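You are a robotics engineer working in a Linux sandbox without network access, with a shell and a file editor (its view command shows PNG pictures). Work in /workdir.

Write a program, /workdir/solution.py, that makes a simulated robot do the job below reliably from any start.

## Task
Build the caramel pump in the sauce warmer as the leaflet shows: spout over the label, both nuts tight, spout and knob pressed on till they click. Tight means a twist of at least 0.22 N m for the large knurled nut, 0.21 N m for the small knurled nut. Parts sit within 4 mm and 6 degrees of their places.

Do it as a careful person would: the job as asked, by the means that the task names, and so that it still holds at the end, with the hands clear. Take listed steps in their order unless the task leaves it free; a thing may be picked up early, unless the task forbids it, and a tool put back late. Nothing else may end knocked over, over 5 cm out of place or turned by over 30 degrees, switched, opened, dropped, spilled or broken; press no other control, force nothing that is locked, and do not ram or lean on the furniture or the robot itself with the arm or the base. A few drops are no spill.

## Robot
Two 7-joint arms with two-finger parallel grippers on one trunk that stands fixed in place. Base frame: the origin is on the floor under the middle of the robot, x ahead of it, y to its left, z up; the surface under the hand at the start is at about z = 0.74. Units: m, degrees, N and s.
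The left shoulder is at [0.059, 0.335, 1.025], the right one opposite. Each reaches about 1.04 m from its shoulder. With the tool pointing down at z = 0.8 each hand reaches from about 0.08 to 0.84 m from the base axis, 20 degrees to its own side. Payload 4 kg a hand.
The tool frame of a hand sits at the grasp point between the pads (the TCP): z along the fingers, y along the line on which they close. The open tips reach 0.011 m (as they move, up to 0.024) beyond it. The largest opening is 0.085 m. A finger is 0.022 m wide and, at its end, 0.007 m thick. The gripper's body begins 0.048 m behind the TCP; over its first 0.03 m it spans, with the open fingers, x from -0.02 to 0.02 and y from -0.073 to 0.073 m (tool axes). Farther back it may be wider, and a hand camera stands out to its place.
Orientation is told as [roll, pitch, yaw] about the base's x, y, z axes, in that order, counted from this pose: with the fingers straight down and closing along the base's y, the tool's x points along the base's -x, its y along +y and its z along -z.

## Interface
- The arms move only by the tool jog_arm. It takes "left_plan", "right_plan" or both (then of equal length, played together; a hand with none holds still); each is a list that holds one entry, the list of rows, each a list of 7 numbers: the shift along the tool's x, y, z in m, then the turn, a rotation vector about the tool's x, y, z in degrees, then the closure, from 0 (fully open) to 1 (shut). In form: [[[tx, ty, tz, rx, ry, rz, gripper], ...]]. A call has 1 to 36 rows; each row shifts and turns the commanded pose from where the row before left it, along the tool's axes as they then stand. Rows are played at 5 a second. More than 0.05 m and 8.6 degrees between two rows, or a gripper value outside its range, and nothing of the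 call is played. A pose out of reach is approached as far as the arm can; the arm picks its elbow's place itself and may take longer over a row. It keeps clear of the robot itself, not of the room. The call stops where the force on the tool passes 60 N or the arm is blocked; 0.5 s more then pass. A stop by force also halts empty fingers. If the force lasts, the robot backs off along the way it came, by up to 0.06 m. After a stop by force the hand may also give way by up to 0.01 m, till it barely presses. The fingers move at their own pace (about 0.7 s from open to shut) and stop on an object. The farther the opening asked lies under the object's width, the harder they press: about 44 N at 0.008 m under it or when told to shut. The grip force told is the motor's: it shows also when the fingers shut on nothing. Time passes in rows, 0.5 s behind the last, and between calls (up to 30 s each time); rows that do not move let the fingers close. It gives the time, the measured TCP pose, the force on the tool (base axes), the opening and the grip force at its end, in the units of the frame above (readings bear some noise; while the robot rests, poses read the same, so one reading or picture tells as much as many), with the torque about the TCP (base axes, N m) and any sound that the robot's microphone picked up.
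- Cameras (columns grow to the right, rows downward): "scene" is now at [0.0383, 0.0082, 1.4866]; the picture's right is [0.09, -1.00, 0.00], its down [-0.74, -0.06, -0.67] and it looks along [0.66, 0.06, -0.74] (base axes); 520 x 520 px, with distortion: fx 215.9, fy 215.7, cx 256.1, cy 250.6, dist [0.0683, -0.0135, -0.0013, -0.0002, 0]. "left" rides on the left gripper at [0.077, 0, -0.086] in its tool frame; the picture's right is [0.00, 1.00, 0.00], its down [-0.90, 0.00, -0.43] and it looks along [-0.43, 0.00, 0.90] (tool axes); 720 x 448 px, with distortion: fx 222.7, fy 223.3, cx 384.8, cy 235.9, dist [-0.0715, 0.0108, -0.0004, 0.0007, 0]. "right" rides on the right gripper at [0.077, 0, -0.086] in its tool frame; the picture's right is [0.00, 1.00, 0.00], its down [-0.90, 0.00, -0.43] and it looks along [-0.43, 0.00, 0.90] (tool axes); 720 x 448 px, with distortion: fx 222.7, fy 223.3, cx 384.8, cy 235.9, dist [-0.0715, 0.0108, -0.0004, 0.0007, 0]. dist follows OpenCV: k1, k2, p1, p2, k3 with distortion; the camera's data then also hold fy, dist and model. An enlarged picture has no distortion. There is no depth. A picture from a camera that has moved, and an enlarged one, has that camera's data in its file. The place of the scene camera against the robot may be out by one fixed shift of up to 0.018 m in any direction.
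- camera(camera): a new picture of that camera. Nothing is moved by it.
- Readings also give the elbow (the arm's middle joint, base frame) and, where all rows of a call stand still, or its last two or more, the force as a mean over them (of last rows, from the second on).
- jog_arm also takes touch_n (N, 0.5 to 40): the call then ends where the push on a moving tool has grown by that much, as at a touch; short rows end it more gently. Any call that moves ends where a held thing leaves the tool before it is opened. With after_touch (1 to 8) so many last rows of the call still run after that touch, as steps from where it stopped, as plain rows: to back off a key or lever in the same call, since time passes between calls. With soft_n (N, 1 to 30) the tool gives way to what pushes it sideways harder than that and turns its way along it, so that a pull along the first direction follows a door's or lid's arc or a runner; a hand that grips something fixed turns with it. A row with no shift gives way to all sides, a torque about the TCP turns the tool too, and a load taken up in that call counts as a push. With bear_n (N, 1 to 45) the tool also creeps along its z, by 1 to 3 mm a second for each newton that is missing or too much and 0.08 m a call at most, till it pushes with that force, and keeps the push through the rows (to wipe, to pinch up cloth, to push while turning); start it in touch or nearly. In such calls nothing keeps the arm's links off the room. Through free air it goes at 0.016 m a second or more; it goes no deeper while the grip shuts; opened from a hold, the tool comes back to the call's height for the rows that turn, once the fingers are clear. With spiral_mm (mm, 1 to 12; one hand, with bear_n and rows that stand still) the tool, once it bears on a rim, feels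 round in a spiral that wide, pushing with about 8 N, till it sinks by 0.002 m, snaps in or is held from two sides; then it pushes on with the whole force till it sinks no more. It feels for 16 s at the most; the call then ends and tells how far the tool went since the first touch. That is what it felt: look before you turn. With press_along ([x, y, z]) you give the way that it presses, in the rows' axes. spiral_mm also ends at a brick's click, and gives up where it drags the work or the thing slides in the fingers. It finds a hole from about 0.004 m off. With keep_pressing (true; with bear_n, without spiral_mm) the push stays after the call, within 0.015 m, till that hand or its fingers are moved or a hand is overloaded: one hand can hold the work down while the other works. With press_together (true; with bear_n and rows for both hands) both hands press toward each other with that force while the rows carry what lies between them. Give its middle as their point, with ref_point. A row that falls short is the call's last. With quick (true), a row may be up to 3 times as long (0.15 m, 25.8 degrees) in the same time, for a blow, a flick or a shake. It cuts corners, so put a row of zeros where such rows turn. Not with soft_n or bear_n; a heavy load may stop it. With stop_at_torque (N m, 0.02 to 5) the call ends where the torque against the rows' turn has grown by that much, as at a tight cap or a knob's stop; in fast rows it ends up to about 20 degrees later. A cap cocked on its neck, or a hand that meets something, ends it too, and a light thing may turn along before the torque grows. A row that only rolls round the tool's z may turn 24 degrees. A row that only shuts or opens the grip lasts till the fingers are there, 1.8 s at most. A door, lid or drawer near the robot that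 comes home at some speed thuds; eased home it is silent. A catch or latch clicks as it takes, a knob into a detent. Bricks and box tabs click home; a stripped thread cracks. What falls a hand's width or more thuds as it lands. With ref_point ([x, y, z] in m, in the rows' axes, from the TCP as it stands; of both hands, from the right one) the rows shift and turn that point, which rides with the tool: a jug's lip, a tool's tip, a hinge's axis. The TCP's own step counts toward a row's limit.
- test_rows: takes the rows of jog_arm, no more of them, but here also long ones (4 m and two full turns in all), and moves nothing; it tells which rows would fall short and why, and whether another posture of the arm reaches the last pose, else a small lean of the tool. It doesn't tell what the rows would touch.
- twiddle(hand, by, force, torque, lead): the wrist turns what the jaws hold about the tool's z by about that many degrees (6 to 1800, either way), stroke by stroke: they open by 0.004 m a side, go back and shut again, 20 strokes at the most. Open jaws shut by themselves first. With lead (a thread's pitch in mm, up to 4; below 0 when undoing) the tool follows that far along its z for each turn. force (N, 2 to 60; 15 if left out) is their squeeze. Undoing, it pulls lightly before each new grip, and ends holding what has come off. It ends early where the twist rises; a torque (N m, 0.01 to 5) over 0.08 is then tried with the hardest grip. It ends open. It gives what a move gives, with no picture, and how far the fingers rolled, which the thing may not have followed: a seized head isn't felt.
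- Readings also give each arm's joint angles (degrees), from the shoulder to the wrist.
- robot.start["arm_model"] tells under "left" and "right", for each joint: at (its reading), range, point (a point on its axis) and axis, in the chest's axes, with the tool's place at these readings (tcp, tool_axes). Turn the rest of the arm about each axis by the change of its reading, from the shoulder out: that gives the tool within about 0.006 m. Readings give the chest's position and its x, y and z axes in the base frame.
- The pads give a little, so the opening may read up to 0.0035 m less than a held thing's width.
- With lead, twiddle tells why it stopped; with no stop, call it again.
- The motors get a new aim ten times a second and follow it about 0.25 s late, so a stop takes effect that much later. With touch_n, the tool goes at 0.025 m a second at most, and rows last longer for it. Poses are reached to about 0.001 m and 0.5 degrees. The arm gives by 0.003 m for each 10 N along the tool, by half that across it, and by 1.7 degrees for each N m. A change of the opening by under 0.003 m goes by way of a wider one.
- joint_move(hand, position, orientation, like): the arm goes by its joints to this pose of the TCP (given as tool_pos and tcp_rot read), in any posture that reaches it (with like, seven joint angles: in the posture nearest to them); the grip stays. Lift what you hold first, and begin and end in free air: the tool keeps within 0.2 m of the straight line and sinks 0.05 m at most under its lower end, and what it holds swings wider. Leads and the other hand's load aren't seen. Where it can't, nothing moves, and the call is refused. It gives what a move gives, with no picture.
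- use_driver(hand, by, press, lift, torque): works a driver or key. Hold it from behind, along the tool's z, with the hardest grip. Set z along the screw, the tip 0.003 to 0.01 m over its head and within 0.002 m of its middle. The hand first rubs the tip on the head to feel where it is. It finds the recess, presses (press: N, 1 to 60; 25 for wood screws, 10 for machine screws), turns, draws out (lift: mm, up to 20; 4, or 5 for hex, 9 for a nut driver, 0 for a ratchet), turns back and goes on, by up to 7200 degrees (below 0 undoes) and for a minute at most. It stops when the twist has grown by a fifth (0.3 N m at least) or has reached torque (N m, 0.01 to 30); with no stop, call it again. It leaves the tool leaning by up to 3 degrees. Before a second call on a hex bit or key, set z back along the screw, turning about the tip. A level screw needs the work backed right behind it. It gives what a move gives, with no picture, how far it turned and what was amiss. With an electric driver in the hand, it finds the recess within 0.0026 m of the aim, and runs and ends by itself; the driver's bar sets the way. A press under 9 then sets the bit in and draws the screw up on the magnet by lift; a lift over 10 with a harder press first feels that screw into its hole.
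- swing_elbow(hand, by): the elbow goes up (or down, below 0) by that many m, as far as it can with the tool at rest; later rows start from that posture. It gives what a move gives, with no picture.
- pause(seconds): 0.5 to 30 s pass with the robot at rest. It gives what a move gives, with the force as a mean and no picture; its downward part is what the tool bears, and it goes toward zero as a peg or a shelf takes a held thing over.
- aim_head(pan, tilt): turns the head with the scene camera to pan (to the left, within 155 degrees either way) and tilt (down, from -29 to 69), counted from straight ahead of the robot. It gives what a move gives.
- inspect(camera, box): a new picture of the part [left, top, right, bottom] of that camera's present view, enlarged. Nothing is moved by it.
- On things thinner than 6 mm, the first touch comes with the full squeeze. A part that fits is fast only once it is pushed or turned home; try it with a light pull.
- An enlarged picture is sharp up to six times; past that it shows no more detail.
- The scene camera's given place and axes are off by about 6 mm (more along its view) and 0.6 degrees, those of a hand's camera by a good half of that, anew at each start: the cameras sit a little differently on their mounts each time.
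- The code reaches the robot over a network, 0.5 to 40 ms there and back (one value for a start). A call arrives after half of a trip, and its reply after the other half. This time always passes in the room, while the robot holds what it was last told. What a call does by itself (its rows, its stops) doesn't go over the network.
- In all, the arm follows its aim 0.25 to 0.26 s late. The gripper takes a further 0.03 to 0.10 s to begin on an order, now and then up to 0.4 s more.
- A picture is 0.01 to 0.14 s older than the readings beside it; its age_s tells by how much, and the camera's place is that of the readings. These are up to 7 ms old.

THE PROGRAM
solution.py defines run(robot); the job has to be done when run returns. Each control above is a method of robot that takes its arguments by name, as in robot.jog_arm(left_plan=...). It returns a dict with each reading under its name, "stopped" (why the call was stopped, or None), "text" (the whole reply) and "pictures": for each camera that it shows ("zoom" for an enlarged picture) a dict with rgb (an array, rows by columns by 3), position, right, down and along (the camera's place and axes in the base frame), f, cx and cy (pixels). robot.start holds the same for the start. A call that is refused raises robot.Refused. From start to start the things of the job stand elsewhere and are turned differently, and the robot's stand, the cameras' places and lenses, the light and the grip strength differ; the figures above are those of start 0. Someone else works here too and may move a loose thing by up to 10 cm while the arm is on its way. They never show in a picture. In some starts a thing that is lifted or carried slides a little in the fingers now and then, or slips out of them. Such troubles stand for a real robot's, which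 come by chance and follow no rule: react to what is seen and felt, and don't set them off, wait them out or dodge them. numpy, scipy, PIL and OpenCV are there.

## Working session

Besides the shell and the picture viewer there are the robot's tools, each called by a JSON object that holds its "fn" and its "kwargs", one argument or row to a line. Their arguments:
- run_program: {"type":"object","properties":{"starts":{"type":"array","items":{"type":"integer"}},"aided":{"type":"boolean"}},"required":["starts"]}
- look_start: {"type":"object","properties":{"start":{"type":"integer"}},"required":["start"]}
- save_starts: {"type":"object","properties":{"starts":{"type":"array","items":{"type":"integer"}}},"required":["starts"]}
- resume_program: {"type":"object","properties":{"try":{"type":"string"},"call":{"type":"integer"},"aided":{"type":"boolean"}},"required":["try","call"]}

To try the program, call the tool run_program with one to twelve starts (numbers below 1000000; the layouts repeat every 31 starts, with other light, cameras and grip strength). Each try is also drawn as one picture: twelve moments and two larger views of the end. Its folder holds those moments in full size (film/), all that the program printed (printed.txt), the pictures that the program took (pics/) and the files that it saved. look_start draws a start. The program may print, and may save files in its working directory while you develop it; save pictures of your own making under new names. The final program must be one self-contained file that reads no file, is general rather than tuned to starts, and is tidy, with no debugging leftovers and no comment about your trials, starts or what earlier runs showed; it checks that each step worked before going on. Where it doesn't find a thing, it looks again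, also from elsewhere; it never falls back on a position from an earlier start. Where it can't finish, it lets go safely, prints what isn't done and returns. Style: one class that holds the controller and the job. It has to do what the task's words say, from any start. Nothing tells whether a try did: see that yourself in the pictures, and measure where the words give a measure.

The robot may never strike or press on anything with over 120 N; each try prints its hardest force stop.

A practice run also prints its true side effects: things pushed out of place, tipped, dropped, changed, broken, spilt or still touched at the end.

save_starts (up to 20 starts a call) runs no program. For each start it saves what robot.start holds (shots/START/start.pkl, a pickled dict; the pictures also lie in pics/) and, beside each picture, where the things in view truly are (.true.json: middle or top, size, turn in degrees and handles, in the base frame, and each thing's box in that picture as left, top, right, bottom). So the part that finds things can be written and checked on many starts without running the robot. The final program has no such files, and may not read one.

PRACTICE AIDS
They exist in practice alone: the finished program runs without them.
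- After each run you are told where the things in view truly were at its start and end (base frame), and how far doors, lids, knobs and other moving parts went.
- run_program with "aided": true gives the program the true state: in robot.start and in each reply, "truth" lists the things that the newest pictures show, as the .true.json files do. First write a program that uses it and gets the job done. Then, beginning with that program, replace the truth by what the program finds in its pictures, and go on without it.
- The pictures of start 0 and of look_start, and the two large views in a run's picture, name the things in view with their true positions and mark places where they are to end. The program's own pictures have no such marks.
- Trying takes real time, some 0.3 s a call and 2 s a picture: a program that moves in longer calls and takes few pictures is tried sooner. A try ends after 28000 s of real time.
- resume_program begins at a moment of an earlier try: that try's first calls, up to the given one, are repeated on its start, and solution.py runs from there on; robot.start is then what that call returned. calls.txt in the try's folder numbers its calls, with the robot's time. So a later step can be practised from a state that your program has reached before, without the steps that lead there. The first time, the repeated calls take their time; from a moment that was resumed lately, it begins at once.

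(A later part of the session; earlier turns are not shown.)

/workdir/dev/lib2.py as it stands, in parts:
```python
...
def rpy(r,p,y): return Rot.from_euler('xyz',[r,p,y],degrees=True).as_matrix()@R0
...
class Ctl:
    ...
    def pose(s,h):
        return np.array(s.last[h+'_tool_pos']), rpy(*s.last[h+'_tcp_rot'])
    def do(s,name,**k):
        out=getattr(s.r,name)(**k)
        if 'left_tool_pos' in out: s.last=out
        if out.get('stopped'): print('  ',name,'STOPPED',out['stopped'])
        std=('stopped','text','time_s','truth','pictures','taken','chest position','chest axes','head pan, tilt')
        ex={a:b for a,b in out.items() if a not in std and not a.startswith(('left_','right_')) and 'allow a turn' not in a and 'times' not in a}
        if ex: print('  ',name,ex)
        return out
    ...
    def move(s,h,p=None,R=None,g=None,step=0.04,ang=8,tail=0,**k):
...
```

{"fn": "run_program", "kwargs": {
  "starts": [0],
  "aided": true
}}

```text
start 0: the program ran to its end; ended at 115 s after 61 calls; force stops 0; side effects: none; picture: runs/011_start0/film.png
truly, at the start (base frame, m): sauce well middle [0.406, 0.068, 0.787], turned -169.0 degrees; pump body middle [0.546, 0.436, 0.796], turned -117.0 degrees; large valve ball middle [0.453, -0.092, 0.749], turned 60.0 degrees; small valve ball middle [0.747, -0.206, 0.746], turned -148.0 degrees; pump spring middle [0.391, -0.178, 0.767], turned -170.0 degrees; pump plunger middle [0.642, -0.25, 0.784], turned 129.0 degrees; pump cover middle [0.564, 0.218, 0.745], turned -97.0 degrees; portion collar middle [0.739, -0.046, 0.746], turned -73.0 degrees; portion collar middle [0.591, -0.137, 0.746], turned -7.0 degrees; large knurled nut middle [0.859, -0.206, 0.749], turned -64.0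 degrees; small knurled nut middle [0.661, -0.106, 0.749], turned -123.0 degrees; pump spout middle [0.683, -0.363, 0.749], turned 128.0 degrees; brown pump knob middle [0.818, -0.102, 0.752], turned 34.0 degrees; drying board middle [0.525, -0.225, 0.753], turned -90.0 degrees
truly, at the end (base frame, m): sauce well middle [0.406, 0.068, 0.787], turned -169.0 degrees; pump body middle [0.546, 0.436, 0.796], turned -117.0 degrees; large valve ball middle [0.453, -0.092, 0.749], turned 60.0 degrees; small valve ball middle [0.747, -0.206, 0.746], turned -148.0 degrees; pump spring middle [0.391, -0.178, 0.767], turned -170.0 degrees; pump plunger middle [0.642, -0.25, 0.784], turned 129.0 degrees; pump cover middle [0.564, 0.218, 0.745], turned -97.0 degrees; portion collar middle [0.739, -0.046, 0.746], turned -73.0 degrees; portion collar middle [0.591, -0.137, 0.746], turned -7.0 degrees; large knurled nut middle [0.859, -0.206, 0.749], turned -64.0 degrees; small knurled nut middle [0.661, -0.106, 0.749], turned -123.0 degrees; pump spout middle [0.683, -0.363, 0.749], turned 128.0 degrees; brown pump knob middle [0.818, -0.102, 0.752], turned 34.0 degrees; drying board middle [0.525, -0.225, 0.753], turned -90.0 degrees
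```

```bash
cd /workdir; cat runs/011_start0/log.txt
```

```text
[0, 0, 0.1] 20 {} err [ 0.3979 -0.6014  0.5   ] [ 0.   0.  -0.2] abs [ 549.6 -299.3  949.7] 7.7
[0, 0, -0.1] 20 {} err [-0.5  1.  -0.7] [0. 0. 0.] abs [ 550.6 -299.8 1050.4] 12.4
[0, 0, 0.1] 20 {} err [ 1.1 -1.  -0.2] [0. 0. 0.] abs [ 549.6 -298.7  950.6] 17.1
[0, 0, -0.1] 20 {} err [-1.8 -0.8  1.3] [0. 0. 0.] abs [ 548.8 -300.5 1049.3] 21.9
[0, 0, 0.1] 20 {} err [ 0.2  1.7 -1.1] [0. 0. 0.] abs [ 550.5 -300.3  950.4] 26.6
[0, 0, -0.1] 20 {} err [-0.6 -0.6 -0.1] [0. 0. 0.] abs [ 549.9 -300.9 1050.5] 31.3
[0, 0, 0.1] 3 {} err [ 0.6  0.1 -1. ] [0. 0. 0.] abs [ 550.  -300.3  951.5] 32.6
[0, 0, -0.1] 3 {} err [ 3.  -2.2  2.8] [0. 0. 0.] abs [ 547.8 -297.3 1048.7] 33.9
[0, 0, 0.1] 3 {} err [-0.8  2.7 -1.9] [0. 0. 0.] abs [ 550.5 -298.1  950.6] 35.2
[0, 0, -0.1] 3 {} err [ 1.5 -1.3  0.9] [0. 0. 0.] abs [ 549.2 -296.6 1049.7] 36.5
[0, 0, 0.1] 3 {} err [ 0.3 -1.4  1.6] [0. 0. 0.] abs [ 547.8 -296.3  948.1] 37.9
[0, 0, -0.1] 3 {} err [-4.1  1.6  0.7] [0. 0. 0.] abs [ 549.4 -300.4 1047.4] 39.2
[0, 0, 0.1] 20 {'touch_n': 6} err [ 1.1 -0.1 -3.3] [0. 0. 0.] abs [ 549.3 -299.3  950.7] 43.9
[0, 0, -0.1] 20 {'touch_n': 6} err [-0.4 -0.2  0.5] [0. 0. 0.] abs [ 549.1 -299.7 1050.2] 48.6
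[0, 0, 0.1] 20 {'touch_n': 6} err [-0.8  1.9  0.9] [0. 0. 0.] abs [ 551.  -300.5  949.3] 53.3
[0, 0, -0.1] 20 {'touch_n': 6} err [ 1.1 -1.3 -0.6] [0. 0. 0.] abs [ 549.7 -299.4 1049.9] 58.0
[0, 0, 0.1] 20 {'touch_n': 6} err [-0.4  0.3  0.4] [0. 0. 0.] abs [ 550.  -299.8  949.5] 62.8
[0, 0, -0.1] 20 {'touch_n': 6} err [-0.4 -0.1 -0.1] [0. 0. 0.] abs [ 549.9 -300.2 1049.6] 67.5
[0.2, 0, 0] 5 {} err [-1.6  1.8  0.7] [ 0.  -0.1  0. ] abs [ 551.7 -101.8 1048.9] 69.2
[-0.2, 0, 0] 5 {} err [ 1.1959 -0.1    -2.153 ] [-0.   0.1 -0. ] abs [ 551.6 -300.6 1051.4] 70.9
[0.2, 0, 0] 5 {} err [-1.4 -2.1  2.7] [0. 0. 0.] abs [ 549.5 -102.  1048.7] 72.8
[-0.2, 0, 0] 5 {} err [0.7 3.8 1.6] [0. 0. 0.] abs [ 553.3 -301.3 1047.1] 74.6
[0.2, 0, 0] 5 {} err [-0.9 -3.2 -0.4] [0. 0. 0.] abs [ 550.1 -102.2 1047.5] 76.5
[-0.2, 0, 0] 5 {} err [ 2.9 -1.9 -3.3] [0. 0. 0.] abs [ 548.2 -299.3 1050.8] 78.2
[0, 0, 0.02] 4 {} err [-0.9  1.2  1.1] [0. 0. 0.] abs [ 549.4 -300.2 1029.7] 79.7
[0, 0, -0.02] 4 {} err [ 1.3 -0.5 -1.5] [0. 0. 0.] abs [ 548.9 -298.9 1051.2] 81.3
[0, 0, 0.02] 4 {} err [-1.9  0.3  2.1] [0. 0. 0.] abs [ 549.2 -300.8 1029.1] 82.8
[0, 0, -0.02] 4 {} err [ 0.2 -0.2 -0.6] [0. 0. 0.] abs [ 549.  -300.6 1049.7] 84.3
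[0, 0, 0.02] 4 {} err [-0.   0.9 -0.2] [0. 0. 0.] abs [ 549.9 -300.6 1029.9] 85.8
[0, 0, -0.02] 4 {} err [-0.2 -1.  -0.8] [0. 0. 0.] abs [ 548.9 -300.8 1050.7] 87.3
[0, 0, 0.005] 1 {} err [ 1.3 -0.4 -0.6] [0. 0. 0.] abs [ 548.5 -299.5 1046.3] 88.2
[0, 0, 0.005] 1 {} err [-0.2 -0.1  0. ] [0. 0. 0.] abs [ 548.4 -299.7 1041.3] 89.2
[0, 0, 0.005] 1 {} err [-0.2  0.3  0.1] [0. 0. 0.] abs [ 548.7 -299.9 1036.2] 90.1
[0, 0, 0.005] 1 {} err [-0.7  0.3  0.7] [0. 0. 0.] abs [ 549.  -300.6 1030.5] 91.0
[0, 0, 0.005] 1 {} err [-0.1 -0.  -0.1] [0. 0. 0.] abs [ 549.  -300.7 1025.6] 91.9
[0, 0, 0.005] 1 {} err [-0.6  1.1  1. ] [0. 0. 0.] abs [ 550.1 -301.3 1019.6] 92.8
[0, 0, 0.005] 1 {} err [-0.1 -0.  -0.7] [0. 0. 0.] abs [ 550.1 -301.4 1015.3] 93.7
[0, 0, 0.005] 1 {} err [ 0.2 -0.8  0.4] [0. 0. 0.] abs [ 549.3 -301.2 1009.9] 94.6
[0, 0, 0.005] 1 {} err [ 1.1 -0.2  0.1] [0. 0. 0.] abs [ 549.1 -300.1 1004.8] 95.6
[0, 0, 0.005] 1 {} err [-1.1 -0.  -0.1] [0. 0. 0.] abs [ 549.1 -301.2  999.9] 96.5
[0.0003, 0, 0] 1 {} err [-0.2  0.   0.2] [0. 0. 0.] abs [ 549.1 -301.1  999.7] 97.4
[0.0003, 0, 0] 1 {} err [ 0.8 -0.2 -0.2] [0. 0. 0.] abs [ 548.9 -300.   999.9] 98.3
[0.0003, 0, 0] 1 {} err [-0.4 -0.   0.1] [0. 0. 0.] abs [ 548.9 -300.1  999.8] 99.2
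[0.0003, 0, 0] 1 {} err [ 0.9  0.1 -0.3] [0. 0. 0.] abs [ 549.  -298.9 1000.1] 100.1
[0.0003, 0, 0] 1 {} err [0.4 1.5 0.9] [0. 0. 0.] abs [ 550.5 -298.2  999.2] 101.0
[0.0003, 0, 0] 1 {} err [-0.2  0.   0.1] [0. 0. 0.] abs [ 550.5 -298.1  999.1] 102.0
[0.0003, 0, 0] 1 {} err [-0.4 -1.2  0. ] [0. 0. 0.] abs [ 549.3 -298.2  999.1] 102.9
[0.0003, 0, 0] 1 {} err [ 0.8 -0.2 -0.4] [0. 0. 0.] abs [ 549.1 -297.1  999.5] 103.8
[0.0003, 0, 0] 1 {} err [-0.3  0.   0.1] [0. 0. 0.] abs [ 549.1 -297.1  999.4] 104.7
[0.0003, 0, 0] 1 {} err [-0.3  0.  -0.1] [0. 0. 0.] abs [ 549.1 -297.1  999.5] 105.6
[0, 0, 1e-05] 1 {} err [0.   0.   0.09] [0. 0. 0.] abs [ 549.1 -297.1  999.4] 106.5
[0, 0, 1e-05] 1 {} err [ 0.    0.   -0.11] [0. 0. 0.] abs [ 549.1 -297.1  999.5] 107.5
[0, 0, 1e-05] 1 {} err [0.   0.   0.09] [0. 0. 0.] abs [ 549.1 -297.1  999.4] 108.4
[0, 0, 1e-05] 1 {} err [ 0.    0.   -0.11] [0. 0. 0.] abs [ 549.1 -297.1  999.5] 109.3
[0, 0, 1e-05] 1 {} err [0.   0.   0.09] [0. 0. 0.] abs [ 549.1 -297.1  999.4] 110.2
[0, 0, 1e-05] 1 {} err [ 0.    0.   -0.11] [0. 0. 0.] abs [ 549.1 -297.1  999.5] 111.1
[0, 0, 1e-05] 1 {} err [0.   0.   0.09] [0. 0. 0.] abs [ 549.1 -297.1  999.4] 112.1
[0, 0, 1e-05] 1 {} err [ 0.    0.   -0.11] [0. 0. 0.] abs [ 549.1 -297.1  999.5] 113.0
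[0, 0, 1e-05] 1 {} err [ 0.    0.   -0.01] [0. 0. 0.] abs [ 549.1 -297.1  999.5] 113.9
[0, 0, 1e-05] 1 {} err [ 0.    0.   -0.01] [0. 0. 0.] abs [ 549.1 -297.1  999.5] 114.8
```

```bash
cd /workdir; cat > dev/t1.py <<'EOF'
def run(robot):
    sys.stdout=open('log.txt','w',buffering=1)
    c=Ctl(robot);h='right'
    c.move(h,[0.55,-0.3,1.05],rpy(0,0,-90))
    def rows(l,tag,**k):
        p0,R=c.pose(h)
        o=c.do('jog_arm',**{h+'_plan':[[[*d,0,0,0,0] for d in l]+[[0,0,0,0,0,0,0]]]},**k)
        p,Q=c.pose(h)
        print(tag,k,'err',(R.T@(p-p0)-np.sum(l,0))*1e3,'abs',p*1e3,o['time_s'])
    for st,n in((0.00002,25),(0.00005,20),(0.0001,10),(0.0002,5),(0.00009,1)):
        for rep in range(6):
            rows([[st*(1 if rep<3 else -1),0,0]]*n,(st,n))
    for rep in range(8):
        s=(-1)**rep
        rows([[0,0,0.04*s]]*2+[[0,0,0.001*s]]*2,'slowend')
    for rep in range(6):
        s=(-1)**rep
        rows([[0,0,0.001*s]]*15,'1mm')
EOF
cat dev/lib2.py dev/t1.py > solution.py
```

```text
(no output)
```

{"fn": "run_program", "kwargs": {
  "starts": [0],
  "aided": true
}}

```text
start 0: the program ran to its end; ended at 132 s after 45 calls; force stops 0; side effects: none; picture: runs/012_start0/film.png
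truly, at the start (base frame, m): sauce well middle [0.406, 0.068, 0.787], turned -169.0 degrees; pump body middle [0.546, 0.436, 0.796], turned -117.0 degrees; large valve ball middle [0.453, -0.092, 0.749], turned 60.0 degrees; small valve ball middle [0.747, -0.206, 0.746], turned -148.0 degrees; pump spring middle [0.391, -0.178, 0.767], turned -170.0 degrees; pump plunger middle [0.642, -0.25, 0.784], turned 129.0 degrees; pump cover middle [0.564, 0.218, 0.745], turned -97.0 degrees; portion collar middle [0.739, -0.046, 0.746], turned -73.0 degrees; portion collar middle [0.591, -0.137, 0.746], turned -7.0 degrees; large knurled nut middle [0.859, -0.206, 0.749], turned -64.0 degrees; small knurled nut middle [0.661, -0.106, 0.749], turned -123.0 degrees; pump spout middle [0.683, -0.363, 0.749], turned 128.0 degrees; brown pump knob middle [0.818, -0.102, 0.752], turned 34.0 degrees; drying board middle [0.525, -0.225, 0.753], turned -90.0 degrees
truly, at the end (base frame, m): sauce well middle [0.406, 0.068, 0.787], turned -169.0 degrees; pump body middle [0.546, 0.436, 0.796], turned -117.0 degrees; large valve ball middle [0.453, -0.092, 0.749], turned 60.0 degrees; small valve ball middle [0.747, -0.206, 0.746], turned -148.0 degrees; pump spring middle [0.391, -0.178, 0.767], turned -170.0 degrees; pump plunger middle [0.642, -0.25, 0.784], turned 129.0 degrees; pump cover middle [0.564, 0.218, 0.745], turned -97.0 degrees; portion collar middle [0.739, -0.046, 0.746], turned -73.0 degrees; portion collar middle [0.591, -0.137, 0.746], turned -7.0 degrees; large knurled nut middle [0.859, -0.206, 0.749], turned -64.0 degrees; small knurled nut middle [0.661, -0.106, 0.749], turned -123.0 degrees; pump spout middle [0.683, -0.363, 0.749], turned 128.0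 degrees; brown pump knob middle [0.818, -0.102, 0.752], turned 34.0 degrees; drying board middle [0.525, -0.225, 0.753], turned -90.0 degrees
```

```bash
cd /workdir; cat runs/012_start0/log.txt
```

```text
(2e-05, 25) {} err [-0.6003 -0.0997  0.2   ] abs [ 550.1 -299.8 1050. ] 8.7
(2e-05, 25) {} err [-0.5  0.   0. ] abs [ 550.1 -299.8 1050. ] 14.4
(2e-05, 25) {} err [-0.5  0.   0. ] abs [ 550.1 -299.8 1050. ] 20.1
(2e-05, 25) {} err [0.5 0.  0. ] abs [ 550.1 -299.8 1050. ] 25.9
(2e-05, 25) {} err [0.5 0.  0. ] abs [ 550.1 -299.8 1050. ] 31.6
(2e-05, 25) {} err [0.5 0.  0. ] abs [ 550.1 -299.8 1050. ] 37.3
(5e-05, 20) {} err [-0.1 -1.2 -0.2] abs [ 548.9 -298.9 1050.2] 42.0
(5e-05, 20) {} err [2.4 0.6 0.2] abs [ 549.5 -295.5 1050. ] 46.7
(5e-05, 20) {} err [-0.1  0.5 -0.7] abs [ 550.  -294.6 1050.7] 51.4
(5e-05, 20) {} err [-1.   0.2  1. ] abs [ 550.2 -296.6 1049.7] 56.1
(5e-05, 20) {} err [-0.  -0.7  0. ] abs [ 549.5 -297.6 1049.7] 60.9
(5e-05, 20) {} err [-2.2  0.5 -0.7] abs [ 550.  -300.8 1050.4] 65.6
(0.0001, 10) {} err [0.6 0.2 1.3] abs [ 550.2 -299.2 1049.1] 68.3
(0.0001, 10) {} err [ 0.6 -0.3 -1.5] abs [ 549.9 -297.6 1050.6] 71.0
(0.0001, 10) {} err [-0.1 -0.1  1.1] abs [ 549.8 -296.7 1049.5] 73.7
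(0.0001, 10) {} err [ 0.1 -0.1 -0.9] abs [ 549.7 -297.6 1050.4] 76.4
(0.0001, 10) {} err [-1.3  0.2  0.1] abs [ 549.9 -299.9 1050.3] 79.2
(0.0001, 10) {} err [ 1.  -1.2  1.2] abs [ 548.7 -299.9 1049.1] 81.9
(0.0002, 5) {} err [-1.   1.3  0. ] abs [ 550.  -299.9 1049.1] 83.6
(0.0002, 5) {} err [ 0.4  0.  -1.1] abs [ 550.  -298.5 1050.2] 85.3
(0.0002, 5) {} err [-0.1 -0.2  0. ] abs [ 549.8 -297.6 1050.2] 87.0
(0.0002, 5) {} err [-0.1  0.9  1.2] abs [ 550.7 -298.7 1049. ] 88.7
(0.0002, 5) {} err [ 0.3 -0.9 -0.4] abs [ 549.8 -299.4 1049.4] 90.4
(0.0002, 5) {} err [ 0.8 -0.  -0.4] abs [ 549.8 -299.6 1049.8] 92.1
(9e-05, 1) {} err [-0.19 -0.    0.  ] abs [ 549.8 -299.7 1049.8] 93.0
(9e-05, 1) {} err [-0.09  0.    0.  ] abs [ 549.8 -299.7 1049.8] 94.0
(9e-05, 1) {} err [-0.09 -1.   -0.3 ] abs [ 548.8 -299.7 1050.1] 94.9
(9e-05, 1) {} err [0.09 0.1  1.1 ] abs [ 548.9 -299.7 1049. ] 95.8
(9e-05, 1) {} err [ 0.09 -0.3  -0.8 ] abs [ 548.6 -299.7 1049.8] 96.7
(9e-05, 1) {} err [ 0.09  1.   -0.2 ] abs [ 549.6 -299.7 1050. ] 97.6
slowend {} err [ 0.2 -1.3 -0.7] abs [ 548.3 -299.5  968.7] 99.1
slowend {} err [-0.5  1.9  0.6] abs [ 550.2 -300.  1050.1] 100.7
slowend {} err [-0.8 -1.3 -0.3] abs [ 548.9 -300.8  968.4] 102.2
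slowend {} err [-2.   0.4  0.3] abs [ 549.3 -302.8 1050.1] 103.7
slowend {} err [ 1.5    -0.0026  1.    ] abs [ 549.3 -301.3  967.1] 105.2
slowend {} err [ 1.2  1.7 -0.4] abs [ 551.  -300.1 1049.5] 106.7
slowend {} err [-2.1 -1.4 -0.6] abs [ 549.6 -302.2  968.1] 108.2
slowend {} err [ 0.9 -0.3  0.2] abs [ 549.3 -301.3 1049.9] 109.7
1mm {} err [1.2 0.1 0.5] abs [ 549.4 -300.1 1034.4] 113.5
1mm {} err [-0.4  0.7 -1.2] abs [ 550.1 -300.5 1050.6] 117.2
1mm {} err [ 0.7 -0.7  1.3] abs [ 549.4 -299.8 1034.3] 120.9
1mm {} err [-0.1  0.2 -0.4] abs [ 549.6 -299.9 1049.7] 124.6
1mm {} err [ 0.4  0.3 -0.6] abs [ 549.9 -299.5 1035.3] 128.3
1mm {} err [-0.2 -0.3  0.8] abs [ 549.6 -299.7 1049.5] 132.0
```

```bash
cd /workdir
cat > dev/lib4.py <<'EOF'
import numpy as np, cv2, pickle, time, sys
from scipy.spatial.transform import Rotation as Rot
np.set_printoptions(suppress=True,linewidth=160,precision=4)
R0=np.diag([-1.,1.,-1.]);Z=np.array([0,0,1.])
def rpy(r,p,y): return Rot.from_euler('xyz',[r,p,y],degrees=True).as_matrix()@R0
def rot(v): return Rot.from_rotvec(np.radians(v)).as_matrix()
def rvec(R): return np.degrees(Rot.from_matrix(R).as_rotvec())
def ext(w): return 0.011-0.0435+np.sqrt(0.0571**2-(w/2-0.0055)**2)
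def project(pic,P):
    d=np.atleast_2d(P)-np.array(pic['position'])
    x=d@np.array(pic['right']);y=d@np.array(pic['down']);z=d@np.array(pic['along'])
    x=x/z;y=y/z
    if pic.get('dist') is not None:
        k1,k2,p1,p2,k3=pic['dist'];r2=x*x+y*y;f=1+k1*r2+k2*r2*r2+k3*r2**3
        x,y=x*f+2*p1*x*y+p2*(r2+2*x*x),y*f+p1*(r2+2*y*y)+2*p2*x*y
    return np.stack([pic['f']*x+pic['cx'],pic.get('fy',pic['f'])*y+pic['cy']],-1)
class Ctl:
    def __init__(s,robot):
        sys.stdout=open('log.txt','w',buffering=1)
        s.r=robot; s.last=robot.start;s.n=0
        if 'left_tool_pos' not in s.last: s.do('pause',seconds=0.5)
        s.g={h:(float(np.clip(1-s.last[h+'_opening']/0.085,0,1)) if s.last[h+'_finger_force']<3 else 1.) for h in('left','right')}
        s.aim={h:s.pose(h) for h in s.g}
        s.base={}
    def pose(s,h):
        return np.array(s.last[h+'_tool_pos']), rpy(*s.last[h+'_tcp_rot'])
    def do(s,name,**k):
        out=getattr(s.r,name)(**k);s.n+=1
        if 'left_tool_pos' in out: s.last=out
        std=('stopped','text','time_s','truth','pictures','taken','chest position','chest axes','head pan, tilt','stops so far')
        ex={a:b for a,b in out.items() if a not in std and not a.startswith(('left_','right_')) and 'allow a turn' not in a and 'times' not in a}
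        if ex: print('  ',s.n,name,ex)
        elif out.get('stopped'): print('  ',s.n,name,'STOPPED',out['stopped'])
        return out
    def show(s,h,tag=''):
        o=s.last;print(s.n,tag,o['time_s'],o[h+'_tool_pos'],o[h+'_tcp_rot'],'F',o.get(h+'_mean force',o[h+'_wrist_force']),'T',o[h+'_wrist_torque'],'w',o[h+'_opening'],o[h+'_finger_force'])
    def sync(s,h): s.aim[h]=s.pose(h)
    def move(s,h,p=None,R=None,g=None,step=0.04,ang=8,tail=0,**k):
        p0,Ra=s.aim[h]
        if R is None: R=Ra
        p=p0 if p is None else np.array(p,float)
        if g is not None: s.g[h]=g
        rv=rvec(Ra.T@R);L=np.linalg.norm(p-p0)
        n=int(max(1,np.ceil(L/step),np.ceil(np.linalg.norm(rv)/ang)))
        rows=[];Q=Ra
        for i in range(n):
            rows.append([*map(float,Q.T@(p-p0)/n),*map(float,rv/n),float(s.g[h])]);Q=Q@rot(rv/n)
        rows+=[[0,0,0,0,0,0,float(s.g[h])]]*tail
        for i in range(0,len(rows),36):
            out=s.do('jog_arm',**{h+'_plan':[rows[i:i+36]]},**k)
            if out['stopped']: break
        q,Q=s.pose(h)
        s.aim[h]=(p,R)
        if out['stopped'] and 'touch_n' in k and 'line' in out['stopped'] and L>0:
            d=(p-p0)/L;s.aim[h]=(p0+d*((q-p0)@d),R)
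        elif out['stopped'] or 'bear_n' in k or np.linalg.norm(q-p)>0.009 or np.linalg.norm(rvec(Q.T@R))>2:
            if not out['stopped'] and 'bear_n' not in k: print('   short',h,(q-p)*1e3,rvec(Q@R.T))
            s.aim[h]=(q,Q)
        return out
    def fine(s,h,p,R=None,tol=0.0006,n=6):
        p=np.array(p,float)
        if R is None: R=s.aim[h][1]
        s.move(h,p,R,step=0.008,tail=1)
        for i in range(n):
            q,Q=s.pose(h)
            if np.linalg.norm((p-q)[:2])<tol and np.linalg.norm(rvec(R@Q.T))<0.4: break
            s.aim[h]=(p+(q-p)*.4,rot(rvec(Q@R.T)*.7)@R)
            s.move(h,p,R,tail=1)
    def rel(s,h,d,**k): return s.move(h,s.aim[h][0]+d,**k)
    def grip(s,h,w):
        return s.move(h,g=float(np.clip(1-w/0.085,0,1)))
    def press(s,h,n,rows=5,**k):
        return s.move(h,tail=rows-1,bear_n=n,**k)
    def shot(c,h,P,size,name):
        if h not in c.base: c.base[h]=c.do('camera',camera=h)['pictures'][h]
        p,R=c.pose(h);a=np.radians(25.5)
        pic=dict(c.base[h],position=p+R@[0.077,0,-0.086],right=R@[0,1,0],down=R@[-np.cos(a),0,-np.sin(a)],along=R@[-np.sin(a),0,np.cos(a)])
        uv=project(pic,P)[0]
        d=(np.array(P)-pic['position'])@pic['along']
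        w=min(358,max(60,size*pic['f']/d*0.5));hh=w*0.625
        u=np.clip(uv[0],w+1,719-w);v=np.clip(uv[1],hh,448-hh)
        o=c.do('inspect',camera=h,box=[int(u-w),int(max(0,v-hh)),int(u+w),int(min(448,v+hh))])
        z=o['pictures']['zoom'];z['hand']=h;z['tool']={k:c.pose(k) for k in c.g};z['truth']=o.get('truth');z['opening']=c.last[h+'_opening']
        pickle.dump(z,open(name+'.pkl','wb'));cv2.imwrite(name+'.png',z['rgb'][:,:,::-1])
        return z
    def look(c,h,P,R,dist,lead=0.0):
        a=np.radians(25.5-lead)
        cam=np.array(P)-R@np.array([-np.sin(a),0,np.cos(a)])*dist
        c.move(h,cam-R@np.array([0.077,0,-0.086]),R,tail=2)
def truth(c,h,name,near=None):
    l=[]
    for cam in (h,'scene','left' if h=='right' else 'right'):
        o=c.do('camera',camera=cam);l=[t for t in o['truth'] if t['name']==name]
        if l: break
    if near is not None: l.sort(key=lambda t:np.linalg.norm(np.array(t['centre'])-near))
    print('  truth',{k:v for k,v in l[0].items() if k not in('size','box')} if l else (name,None))
    return (np.array(l[0]['centre']),l[0]['yaw']) if l else (None,None)
def pick(c,h,name,P,Rf,w,z,off=lambda y:0,up=1.0):
    c.move(h,[P[0]-.03,P[1],0.97],Rf(None))
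    P,y=truth(c,h,name,P);R=Rf(y);P=P+off(y)
    p=np.array([P[0],P[1],z])-R[:,2]*(ext(w)-0.008)
    c.move(h,p+[0,0,0.1],R,g=max(0,1-(w+0.018)/0.085))
    c.move(h,p+[0,0,0.025],R);c.fine(h,p,R,tol=0.0005)
    c.grip(h,0);c.show(h,name+' closed');G=c.pose(h)
    c.move(h,[p[0],p[1],up])
    return P,y,G
def hover(c,h,P,G,Q,turn,hov):
    R=rot([0,0,turn])@G[1];p=np.array(Q)+rot([0,0,turn])@(G[0]-P)
    c.move(h,[p[0],p[1],max(c.pose(h)[0][2],p[2]+hov+0.02)],R)
    c.move(h,p+[0,0,hov+0.012],R)
    c.fine(h,p+[0,0,hov],R,tol=0.0005)
    print('   hover err',(c.pose(h)[0]-p)*1e3)
    return p,R
def leave(c,h,w):
    c.grip(h,w+0.014);c.rel(h,[0,0,0.02],step=.01);c.rel(h,[0,0,0.06])
W=np.array([0.61,0.04,0]);BIG=W+[0.028,0,0];SM=W-[0.036,0,0]
EOF
cat > dev/t2.py <<'EOF'
def run(robot):
    c=Ctl(robot);h='left'
    c.move(h,[0.5,0.3,1.0],rpy(0,0,120))
    P,y,G=pick(c,h,'pump body',[0.546,0.436,0.796],lambda y:rpy(0,0,153 if y is None else y+270),0.034,0.844,off=lambda y:rot([0,0,y+90])@[0.028,0,0],up=1.02)
    c.move(h,[0.55,0.1,1.02])
    p,R=hover(c,h,P,G,BIG+[-0.0005,0.0005,0.8115],-(y+90),0.094)
    o=c.press(h,8,rows=30);c.show(h,'bear');print((c.pose(h)[0]-p)*1e3);print(o['text'])
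    o=c.press(h,8,rows=10);c.show(h,'bear');print((c.pose(h)[0]-p)*1e3)
    if c.pose(h)[0][2]-p[2]>0.004: return
    leave(c,h,0.034)
    c.shot(h,W+Z*0.86,0.25,'s_body');truth(c,h,'pump body');truth(c,h,'sauce well')
    c.move(h,[0.45,0.3,1.05])
    h='right';R=rpy(0,0,-90)
    c.move(h,[0.5,-0.2,1.0],R)
    for n,w,z,Q,P in (('large valve ball',0.018,0.7495,BIG+Z*0.879,[0.453,-0.092,0]),('small valve ball',0.013,0.749,SM+Z*0.876,[0.747,-0.206,0])):
        P,y,G=pick(c,h,n,P,lambda y:R,w,z,up=0.93)
        hover(c,h,P,G,Q,0,0.0);c.grip(h,w+0.01);print(c.last['text']);leave(c,h,w);truth(c,h,n)
        c.look(h,Q,R,0.2,25.5);c.shot(h,Q,0.06,'s_'+n[:5]);truth(c,h,n)
    P,y,G=pick(c,h,'pump spring',[0.391,-0.178,0],lambda y:R,0.024,0.788,up=0.97)
    p,_=hover(c,h,P,G,BIG+Z*0.8955,0,0.003)
    c.rel(h,[0,0,-0.033],step=0.005,touch_n=4);c.show(h,'spring down')
    leave(c,h,0.024);truth(c,h,'pump spring')
    c.look(h,BIG+Z*0.86,R,0.2,22);c.shot(h,BIG+Z*0.86,0.06,'s_spring');truth(c,h,'pump spring')
    P,y,G=pick(c,h,'pump plunger',[0.642,-0.25,0],lambda y:R,0.01,0.81,up=1.0)
    p,_=hover(c,h,P,G,BIG+Z*0.912,0,0.003)
    for i in range(3):
        o=c.press(h,4+i*2,rows=12);c.show(h,'plunger');print((c.pose(h)[0]-p)*1e3)
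EOF
cat dev/lib4.py dev/t2.py > solution.py
```

```text
(no output)
```

{"fn": "resume_program", "kwargs": {
  "try": "010_start0",
  "call": 26,
  "aided": true
}}

```text
start 0: the program ran to its end; ended at 174 s after 127 calls; force stops 0; side effects: cp plunger is still touched; picture: runs/013_start0/film.png
truly, at the start (base frame, m): sauce well middle [0.406, 0.068, 0.787], turned -169.0 degrees; pump body middle [0.546, 0.436, 0.796], turned -117.0 degrees; large valve ball middle [0.453, -0.092, 0.749], turned 60.0 degrees; small valve ball middle [0.747, -0.206, 0.746], turned -148.0 degrees; pump spring middle [0.391, -0.178, 0.767], turned -170.0 degrees; pump plunger middle [0.642, -0.25, 0.784], turned 129.0 degrees; pump cover middle [0.564, 0.218, 0.745], turned -97.0 degrees; portion collar middle [0.739, -0.046, 0.746], turned -73.0 degrees; portion collar middle [0.591, -0.137, 0.746], turned -7.0 degrees; large knurled nut middle [0.859, -0.206, 0.749], turned -64.0 degrees; small knurled nut middle [0.661, -0.106, 0.749], turned -123.0 degrees; pump spout middle [0.683, -0.363, 0.749], turned 128.0 degrees; brown pump knob middle [0.818, -0.102, 0.752], turned 34.0 degrees; drying board middle [0.525, -0.225, 0.753], turned -90.0 degrees
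truly, at the end (base frame, m): sauce well middle [0.61, 0.04, 0.799], turned -90.0 degrees; pump body middle [0.61, 0.04, 0.812], turned -90.0 degrees; large valve ball middle [0.637, 0.04, 0.775], turned 93.0 degrees; small valve ball middle [0.573, 0.04, 0.772], turned -37.0 degrees; pump spring middle [0.638, 0.041, 0.813], turned -160.0 degrees; pump plunger middle [0.638, 0.041, 0.885], turned 129.0 degrees; pump cover middle [0.564, 0.218, 0.745], turned -97.0 degrees; portion collar middle [0.739, -0.046, 0.746], turned -73.0 degrees; portion collar middle [0.591, -0.137, 0.746], turned -7.0 degrees; large knurled nut middle [0.859, -0.206, 0.749], turned -64.0 degrees; small knurled nut middle [0.661, -0.106, 0.749], turned -123.0 degrees; pump spout middle [0.683, -0.363, 0.749], turned 128.0 degrees; brown pump knob middle [0.818, -0.102, 0.752], turned 34.0 degrees; leaflet middle [0.791, 0.328, 0.873], turned -100.0 degrees; drying board middle [0.525, -0.225, 0.753], turned -90.0 degrees
```

```bash
cd /workdir; cat runs/013*/log.txt
```

```text
  truth {'name': 'pump body', 'centre': [0.546, 0.436, 0.796], 'yaw': -117.0, 'tilt': 0, 'foot_top_z': [0.74, 0.853]}
11 pump body closed 42.9 [0.571, 0.4232, 0.8607] [0.0, 0.0, 152.8] F [0.18, 0.09, -0.01] T [-0.04, -0.02, 0.0] w 0.0327 43.7
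   hover err [-0.4862 -0.0449 93.6   ]
19 bear 59.8 [0.6359, 0.0402, 0.89] [0.0, -0.2, 180.0] F [-0.85, -0.08, -3.21] T [0.04, -0.06, -0.04] w 0.0327 43.1
[-1.6862 -0.2449 13.8   ]
time_s: 59.8
left_tool_pos: [0.6359, 0.0402, 0.89]
left_tcp_rot: [0.0, -0.2, 180.0]
left_wrist_force: [-0.5, 0.5, -2.8]
left_mean force: [-0.85, -0.08, -3.21]
left_wrist_torque: [0.04, -0.06, -0.04]
left_opening: 0.0327
left_finger_force: 43.1
left_joint angles: [24.7, 54.1, -5.0, 49.4, 4.1, 76.8, -28.5]
left_elbow: [0.371, 0.1945, 1.2729]
right_tool_pos: [0.5215, -0.2873, 1.0116]
right_tcp_rot: [0.0, -0.1, 0.0]
right_wrist_force: [0.0, 0.3, 0.1]
right_mean force: [-0.03, -0.02, 0.04]
right_wrist_torque: [-0.01, 0.01, 0.01]
right_opening: 0.0852
right_finger_force: 0.0
right_joint angles: [-33.3, 40.2, -71.8, 82.8, 38.1, 83.9, 141.9]
right_elbow: [0.2785, -0.4834, 1.3507]
left joints allow a turn about the tool's z of: [220.0, -160.0]
chest position: [0.0002, -0.0001, 1.025]
chest axes: [[1.0, 0.0, -0.0001], [0.0, 1.0, 0.0], [0.0001, 0.0, 1.0]]
head pan, tilt: [5.0, 48.2]
20 bear 62.3 [0.6371, 0.04, 0.8768] [0.0, -0.1, 180.0] F [0.3, 0.32, 1.44] T [0.03, 0.06, -0.04] w 0.0327 43.1
[-0.4862 -0.4449  0.6   ]
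  truth {'name': 'pump body', 'centre': [0.609, 0.04, 0.812], 'yaw': -90.0, 'tilt': 0, 'foot_top_z': [0.756, 0.869]}
  truth {'name': 'sauce well', 'centre': [0.61, 0.04, 0.799], 'yaw': -90.0, 'tilt': 0, 'foot_top_z': [0.752, 0.846]}
  truth {'name': 'large valve ball', 'centre': [0.453, -0.092, 0.749], 'yaw': 60.0, 'tilt': 0, 'foot_top_z': [0.74, 0.758]}
38 large valve ball closed 80.6 [0.4534, -0.0918, 0.7651] [0.0, 0.2, -90.2] F [-0.06, 0.11, -0.02] T [-0.01, -0.01, 0.0] w 0.0176 43.1
   hover err [-0.   0.2  0.4]
time_s: 89.5
left_tool_pos: [0.4475, 0.3001, 1.0449]
left_tcp_rot: [0.0, -0.2, 180.0]
left_wrist_force: [-0.7, 0.5, 0.4]
left_mean force: [-0.43, 0.23, -0.02]
left_wrist_torque: [-0.03, -0.01, 0.01]
left_opening: 0.0481
left_finger_force: 0.0
left_joint angles: [1.2, 11.9, -3.7, 93.2, 0.8, 75.0, -5.0]
left_elbow: [0.1478, 0.3372, 1.4357]
right_tool_pos: [0.6383, 0.0403, 0.8954]
right_tcp_rot: [0.0, 0.2, -90.2]
right_wrist_force: [0.9, 0.0, -0.6]
right_mean force: [0.08, 0.02, -0.19]
right_wrist_torque: [-0.01, 0.02, 0.03]
right_opening: 0.028
right_finger_force: 0.2
right_joint angles: [25.1, 65.3, -35.0, 29.7, 31.2, 89.5, 48.1]
right_elbow: [0.4066, -0.1755, 1.2048]
right joints allow a turn about the tool's z of: [230.0, -130.0]
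chest position: [0.0001, -0.0001, 1.025]
chest axes: [[1.0, 0.0, 0.0], [0.0, 1.0, 0.0], [0.0, 0.0, 1.0]]
head pan, tilt: [5.0, 48.2]
  truth {'name': 'large valve ball', 'centre': [0.636, 0.04, 0.775], 'yaw': 93.0, 'tilt': 79, 'foot_top_z': [0.761, 0.789]}
  truth {'name': 'large valve ball', 'centre': [0.636, 0.04, 0.775], 'yaw': 93.0, 'tilt': 79, 'foot_top_z': [0.761, 0.789]}
  truth {'name': 'small valve ball', 'centre': [0.747, -0.206, 0.746], 'yaw': -148.0, 'tilt': 0, 'foot_top_z': [0.74, 0.753]}
66 small valve ball closed 106.3 [0.7475, -0.2061, 0.7656] [0.1, 0.0, -89.9] F [-0.32, 0.18, -0.11] T [-0.03, 0.01, 0.02] w 0.0127 43.7
   hover err [-0.1 -0.2  0.5]
time_s: 115.8
left_tool_pos: [0.4476, 0.3, 1.0449]
left_tcp_rot: [0.0, -0.2, 180.0]
left_wrist_force: [1.0, -0.1, -0.3]
left_mean force: [-0.12, 0.06, -0.02]
left_wrist_torque: [0.0, 0.01, -0.03]
left_opening: 0.0481
left_finger_force: 0.0
left_joint angles: [1.2, 11.9, -3.7, 93.2, 0.8, 75.0, -5.0]
left_elbow: [0.1478, 0.3372, 1.4357]
right_tool_pos: [0.5744, 0.0397, 0.8962]
right_tcp_rot: [0.1, 0.0, -89.9]
right_wrist_force: [-1.3, 0.4, 0.4]
right_mean force: [0.11, 0.45, -0.26]
right_wrist_torque: [0.02, -0.02, 0.0]
right_opening: 0.0228
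right_finger_force: 0.2
right_joint angles: [21.6, 56.7, -38.8, 52.4, 32.2, 79.5, 38.2]
right_elbow: [0.3861, -0.2067, 1.258]
right joints allow a turn about the tool's z of: [240.0, -150.0]
chest position: [0.0001, -0.0001, 1.025]
chest axes: [[1.0, 0.0, 0.0], [0.0, 1.0, 0.0], [0.0, 0.0, 1.0]]
head pan, tilt: [5.0, 48.2]
  truth {'name': 'small valve ball', 'centre': [0.572, 0.04, 0.772], 'yaw': -37.0, 'tilt': 154, 'foot_top_z': [0.763, 0.782]}
  truth {'name': 'small valve ball', 'centre': [0.572, 0.04, 0.772], 'yaw': -37.0, 'tilt': 154, 'foot_top_z': [0.763, 0.782]}
  truth {'name': 'pump spring', 'centre': [0.391, -0.178, 0.767], 'yaw': -170.0, 'tilt': 0, 'foot_top_z': [0.74, 0.795]}
89 pump spring closed 128.8 [0.3908, -0.178, 0.8041] [-0.1, 0.0, -89.9] F [0.06, 0.06, 0.36] T [0.02, 0.02, 0.0] w 0.0239 44.0
   hover err [-0.3  0.3  2.8]
98 spring down 140.6 [0.637, 0.0394, 0.9026] [-0.1, 0.0, -90.0] F [-0.5, -0.1, 0.1] T [-0.01, 0.03, 0.0] w 0.0239 44.2
  truth {'name': 'pump spring', 'centre': [0.638, 0.04, 0.813], 'yaw': -160.0, 'tilt': 0, 'foot_top_z': [0.786, 0.841]}
  truth {'name': 'pump spring', 'centre': [0.638, 0.04, 0.813], 'yaw': -160.0, 'tilt': 0, 'foot_top_z': [0.786, 0.841]}
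  truth {'name': 'pump plunger', 'centre': [0.642, -0.25, 0.784], 'yaw': 129.0, 'tilt': 0, 'foot_top_z': [0.74, 0.828]}
117 pump plunger closed 157.1 [0.6418, -0.2504, 0.8267] [0.0, 0.1, -90.0] F [0.04, 0.01, -0.19] T [-0.01, 0.0, 0.0] w 0.0099 43.6
   119 jog_arm {'right hand out of reach, approached as far as the arm can': 'row 8 (row 8: joint 4 at its end (1 is at the shoulder); short by 0.011 m and 0.0 degrees)'}
   short right [-2.7 -8.4 -2.4] [-0.2003 -0.1997 -0.2   ]
   hover err [0.1 0.4 2.2]
125 plunger 168.6 [0.6383, 0.0396, 0.9333] [-0.1, 0.0, -89.9] F [-0.34, 0.09, -0.73] T [-0.01, -0.01, 0.0] w 0.0099 43.6
[  0.5   0.  -21.4]
126 plunger 171.6 [0.6379, 0.0401, 0.9276] [0.0, 0.1, -89.9] F [-0.49, -0.17, 4.43] T [-0.03, 0.04, 0.02] w 0.0099 43.7
[  0.1   0.5 -27.1]
127 plunger 174.5 [0.6381, 0.0402, 0.9276] [0.1, 0.2, -89.9] F [-0.61, -0.39, 7.39] T [-0.07, 0.08, -0.02] w 0.0099 44.3
[  0.3   0.6 -27.1]
```

```bash
cd /workdir; cat > dev/t2.py <<'EOF'
def run(robot):
    c=Ctl(robot);h='right'
    c.rel(h,[0,0,0.001])
    c.grip(h,0.024);c.move(h,[0.638,0.04,0.955]);c.move(h,[0.58,-0.05,0.99]);truth(c,h,'pump plunger')
    c.move(h,[0.5,-0.3,1.05])
    h='left'
    P,y,G=pick(c,h,'pump cover',[0.564,0.218,0],lambda y:rpy(0,0,173 if y is None else y+270),0.056,0.7495,off=lambda y:rot([0,0,y+90])@[-0.012,0,0],up=0.98)
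    p,R=hover(c,h,P,G,W+[-0.012,0,0.851],-(y+90),0.09)
    c.move(h,p+[0,0,0.04],step=0.01);c.fine(h,p+[0,0,0.026],tol=0.0005);c.shot(h,W+Z*0.86,0.2,'a_cover')
    c.press(h,5,rows=15);c.show(h,'cover');print((c.pose(h)[0]-p)*1e3)
    if c.pose(h)[0][2]-p[2]>0.003:
        c.press(h,12,spiral_mm=4);c.show(h,'cover');print((c.pose(h)[0]-p)*1e3)
    leave(c,h,0.056);truth(c,h,'pump cover')
    c.shot(h,W+Z*0.86,0.25,'s_cover')
    c.move(h,[0.45,0.35,1.05])
    h='right';R=rpy(0,0,-90)
    P,y,G=pick(c,h,'small knurled nut',[0.661,-0.106,0],lambda y:R,0.03,0.7525,up=0.93)
    c.shot(h,c.pose(h)[0]+[0,0,-0.015],0.08,'h_snut')
    p,_=hover(c,h,P,G,SM+Z*0.878,0,0.003)
    c.press(h,5,rows=10);c.show(h,'nut');print((c.pose(h)[0]-p)*1e3);truth(c,h,'small knurled nut')
    c.shot(h,c.pose(h)[0]+[0,0,-0.015],0.08,'a_snut')
    for i in range(2):
        o=c.do('twiddle',hand=h,by=360,lead=2.0,torque=0.3);c.show(h,'tw');print(o['text']);truth(c,h,'small knurled nut')
EOF
cat dev/lib4.py dev/t2.py > solution.py
```

```text
(no output)
```

{"fn": "resume_program", "kwargs": {
  "try": "013_start0",
  "call": 127,
  "aided": true
}}

```text
start 0: the program ran to its end; ended at 265 s after 59 calls; force stops 0; side effects: none; picture: runs/014_start0/film.png
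truly, at the start (base frame, m): sauce well middle [0.406, 0.068, 0.787], turned -169.0 degrees; pump body middle [0.546, 0.436, 0.796], turned -117.0 degrees; large valve ball middle [0.453, -0.092, 0.749], turned 60.0 degrees; small valve ball middle [0.747, -0.206, 0.746], turned -148.0 degrees; pump spring middle [0.391, -0.178, 0.767], turned -170.0 degrees; pump plunger middle [0.642, -0.25, 0.784], turned 129.0 degrees; pump cover middle [0.564, 0.218, 0.745], turned -97.0 degrees; portion collar middle [0.739, -0.046, 0.746], turned -73.0 degrees; portion collar middle [0.591, -0.137, 0.746], turned -7.0 degrees; large knurled nut middle [0.859, -0.206, 0.749], turned -64.0 degrees; small knurled nut middle [0.661, -0.106, 0.749], turned -123.0 degrees; pump spout middle [0.683, -0.363, 0.749], turned 128.0 degrees; brown pump knob middle [0.818, -0.102, 0.752], turned 34.0 degrees; drying board middle [0.525, -0.225, 0.753], turned -90.0 degrees
truly, at the end (base frame, m): sauce well middle [0.61, 0.041, 0.799], turned -91.0 degrees; pump body middle [0.609, 0.041, 0.812], turned -92.0 degrees; large valve ball middle [0.637, 0.04, 0.775], turned 95.0 degrees; pump spring middle [0.638, 0.039, 0.813], turned -162.0 degrees; pump plunger middle [0.642, -0.25, 0.784], turned 129.0 degrees; pump cover middle [0.61, 0.04, 0.852], turned -92.0 degrees; portion collar middle [0.739, -0.046, 0.746], turned -73.0 degrees; portion collar middle [0.591, -0.137, 0.746], turned -7.0 degrees; small knurled nut middle [0.573, 0.042, 0.868], turned -126.0 degrees; pump spout middle [0.683, -0.363, 0.749], turned 128.0 degrees; brown pump knob middle [0.818, -0.102, 0.752], turned 34.0 degrees; drying board middle [0.525, -0.225, 0.753], turned -90.0 degrees; leaflet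 middle [0.791, 0.328, 0.873], turned -100.0 degrees
```

```bash
cd /workdir; cat runs/014*/log.txt | grep -v '^left_\|^right_\|^chest\|^head'; tail -3 runs/013_start0/calls.txt
```

```text
  truth {'name': 'pump plunger', 'centre': [0.642, -0.25, 0.784], 'yaw': 129.0, 'tilt': 0, 'foot_top_z': [0.74, 0.828]}
  truth {'name': 'pump cover', 'centre': [0.564, 0.218, 0.745], 'yaw': -97.0, 'tilt': 0, 'foot_top_z': [0.74, 0.75]}
17 pump cover closed 166.9 [0.5524, 0.2192, 0.762] [0.3, -0.2, 172.9] F [-0.26, 0.09, 0.22] T [0.01, 0.09, -0.03] w 0.056 42.8
   hover err [ 0.3598 -0.2774 90.    ]
28 cover 182.3 [0.5983, 0.0397, 0.8691] [0.3, -0.1, -179.9] F [0.07, 0.16, 0.89] T [-0.06, 0.11, 0.03] w 0.056 43.8
[-0.0402 -0.0774  1.1   ]
  truth {'name': 'pump cover', 'centre': [0.61, 0.04, 0.852], 'yaw': -90.0, 'tilt': 0, 'foot_top_z': [0.847, 0.857]}
  truth {'name': 'small knurled nut', 'centre': [0.661, -0.106, 0.749], 'yaw': -123.0, 'tilt': 0, 'foot_top_z': [0.74, 0.758]}
43 small knurled nut closed 200.0 [0.6614, -0.1059, 0.7687] [-0.2, -0.1, -90.0] F [-0.23, 0.17, 0.17] T [0.05, -0.01, -0.04] w 0.0299 44.3
   hover err [-0.2 -0.   3.7]
53 nut 210.5 [0.5741, 0.0404, 0.8933] [-0.2, 0.0, -89.9] F [-0.57, 0.02, 2.71] T [-0.03, 0.11, 0.02] w 0.0294 44.0
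[-0.3  0.3 -4.4]
  truth {'name': 'small knurled nut', 'centre': [0.574, 0.04, 0.873], 'yaw': -124.0, 'tilt': 0, 'foot_top_z': [0.864, 0.882]}
   56 twiddle {'fingers rolled': 360.0, 'strokes': 3}
56 tw 233.4 [0.5751, 0.0412, 0.891] [0.0, -0.2, 89.7] F [-0.11, 0.0, -0.1] T [0.01, 0.04, 0.01] w 0.0448 0.0
time_s: 233.4
fingers rolled: 360.0
strokes: 3
  truth {'name': 'small knurled nut', 'centre': [0.575, 0.041, 0.871], 'yaw': -125.0, 'tilt': 0, 'foot_top_z': [0.862, 0.88]}
   58 twiddle {'fingers rolled': 360.0, 'strokes': 3}
58 tw 265.0 [0.5732, 0.0412, 0.8891] [-0.1, 0.0, 89.6] F [-0.06, -0.16, 0.01] T [0.04, -0.01, 0.04] w 0.0448 0.0
time_s: 265.0
fingers rolled: 360.0
strokes: 3
  truth {'name': 'small knurled nut', 'centre': [0.573, 0.042, 0.868], 'yaw': -126.0, 'tilt': 0, 'foot_top_z': [0.859, 0.877]}
151 168.6 s jog_arm
152 171.6 s jog_arm
153 174.5 s jog_arm
```

```bash
cd /workdir; python - <<'EOF'
s=open('dev/t2.py').read()
s=s[:s.index("    for i in range(2):\n        o=c.do('twiddle'")]
s+='''    for i in range(3):
        o=c.do('twiddle',hand=h,by=1800,lead=2.5,torque=0.3);c.show(h,'tw');truth(c,h,'small knurled nut');truth(c,h,'pump body')
        if o['fingers rolled']<1700: break
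    print(o['text'])
    c.sync(h);c.g[h]=1-c.last[h+'_opening']/0.085
    c.rel(h,[0,0,0.06]);c.move(h,[0.55,-0.15,0.97])
    c.do('joint_move',hand=h,position=[0.62,-0.25,0.95],orientation=[0,0,-90],like=[4,44,-18,68,13,70,68]);c.sync(h)
    Rt=rot([0,-25,0])@R
    c.move(h,[0.8,-0.2,0.9],Rt)
    P,y=truth(c,h,'large knurled nut')
    p=P+[0,0,0.004]-Rt[:,2]*(ext(0.042)-0.008)
    c.move(h,p+[0,0,0.04],g=0.25);c.fine(h,p);c.grip(h,0);c.show(h,'large closed');G=c.pose(h)
    c.rel(h,[0,0,0.03],step=.01);c.move(h,[0.72,-0.2,0.8]);c.fine(h,p+[-.15,0,0.002]);c.grip(h,0.06);c.rel(h,[0,0,0.05])
    P,y,G=pick(c,h,'large knurled nut',P+[-.15,0,0],lambda y:R,0.042,0.7535,up=0.955)
    c.shot(h,c.pose(h)[0]+[0,0,-0.015],0.08,'h_lnut')
    p=BIG+Z*0.939+(G[0]-P);c.move(h,p+[0,0,0.002]);c.fine(h,p+[0,0,0.002]);c.shot(h,c.pose(h)[0]+[0,0,-0.015],0.1,'a_lnut')
    c.press(h,5,rows=25);c.show(h,'nut');print((c.pose(h)[0]-p)*1e3);truth(c,h,'large knurled nut');truth(c,h,'pump plunger')
    c.shot(h,c.pose(h)[0]+[0,0,-0.015],0.1,'b_lnut')
'''
open('dev/t2.py','w').write(s)
EOF
cat dev/lib4.py dev/t2.py > solution.py
```

```text
(no output)
```

{"fn": "resume_program", "kwargs": {
  "try": "013_start0",
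  "call": 153,
  "aided": true
}}

```text
start 0: the program ran to its end; ended at 394 s after 111 calls; force stops 0; side effects: none; picture: runs/015_start0/film.png
truly, at the start (base frame, m): sauce well middle [0.406, 0.068, 0.787], turned -169.0 degrees; pump body middle [0.546, 0.436, 0.796], turned -117.0 degrees; large valve ball middle [0.453, -0.092, 0.749], turned 60.0 degrees; small valve ball middle [0.747, -0.206, 0.746], turned -148.0 degrees; pump spring middle [0.391, -0.178, 0.767], turned -170.0 degrees; pump plunger middle [0.642, -0.25, 0.784], turned 129.0 degrees; pump cover middle [0.564, 0.218, 0.745], turned -97.0 degrees; portion collar middle [0.739, -0.046, 0.746], turned -73.0 degrees; portion collar middle [0.591, -0.137, 0.746], turned -7.0 degrees; large knurled nut middle [0.859, -0.206, 0.749], turned -64.0 degrees; small knurled nut middle [0.661, -0.106, 0.749], turned -123.0 degrees; pump spout middle [0.683, -0.363, 0.749], turned 128.0 degrees; brown pump knob middle [0.818, -0.102, 0.752], turned 34.0 degrees; drying board middle [0.525, -0.225, 0.753], turned -90.0 degrees
truly, at the end (base frame, m): sauce well middle [0.61, 0.04, 0.799], turned -90.0 degrees; pump body middle [0.61, 0.04, 0.812], turned -91.0 degrees; pump plunger middle [0.637, 0.039, 0.885], turned 126.0 degrees; pump cover middle [0.61, 0.039, 0.852], turned -91.0 degrees; portion collar middle [0.739, -0.046, 0.746], turned -73.0 degrees; portion collar middle [0.591, -0.137, 0.746], turned -7.0 degrees; large knurled nut middle [0.889, -0.204, 0.749], turned -54.0 degrees; small knurled nut middle [0.574, 0.04, 0.867], turned 14.0 degrees; pump spout middle [0.683, -0.363, 0.749], turned 128.0 degrees; brown pump knob middle [0.818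, -0.102, 0.752], turned 34.0 degrees; drying board middle [0.525, -0.225, 0.753], turned -90.0 degrees; leaflet middle [0.791, 0.328, 0.873], turned -100.0 degrees
```

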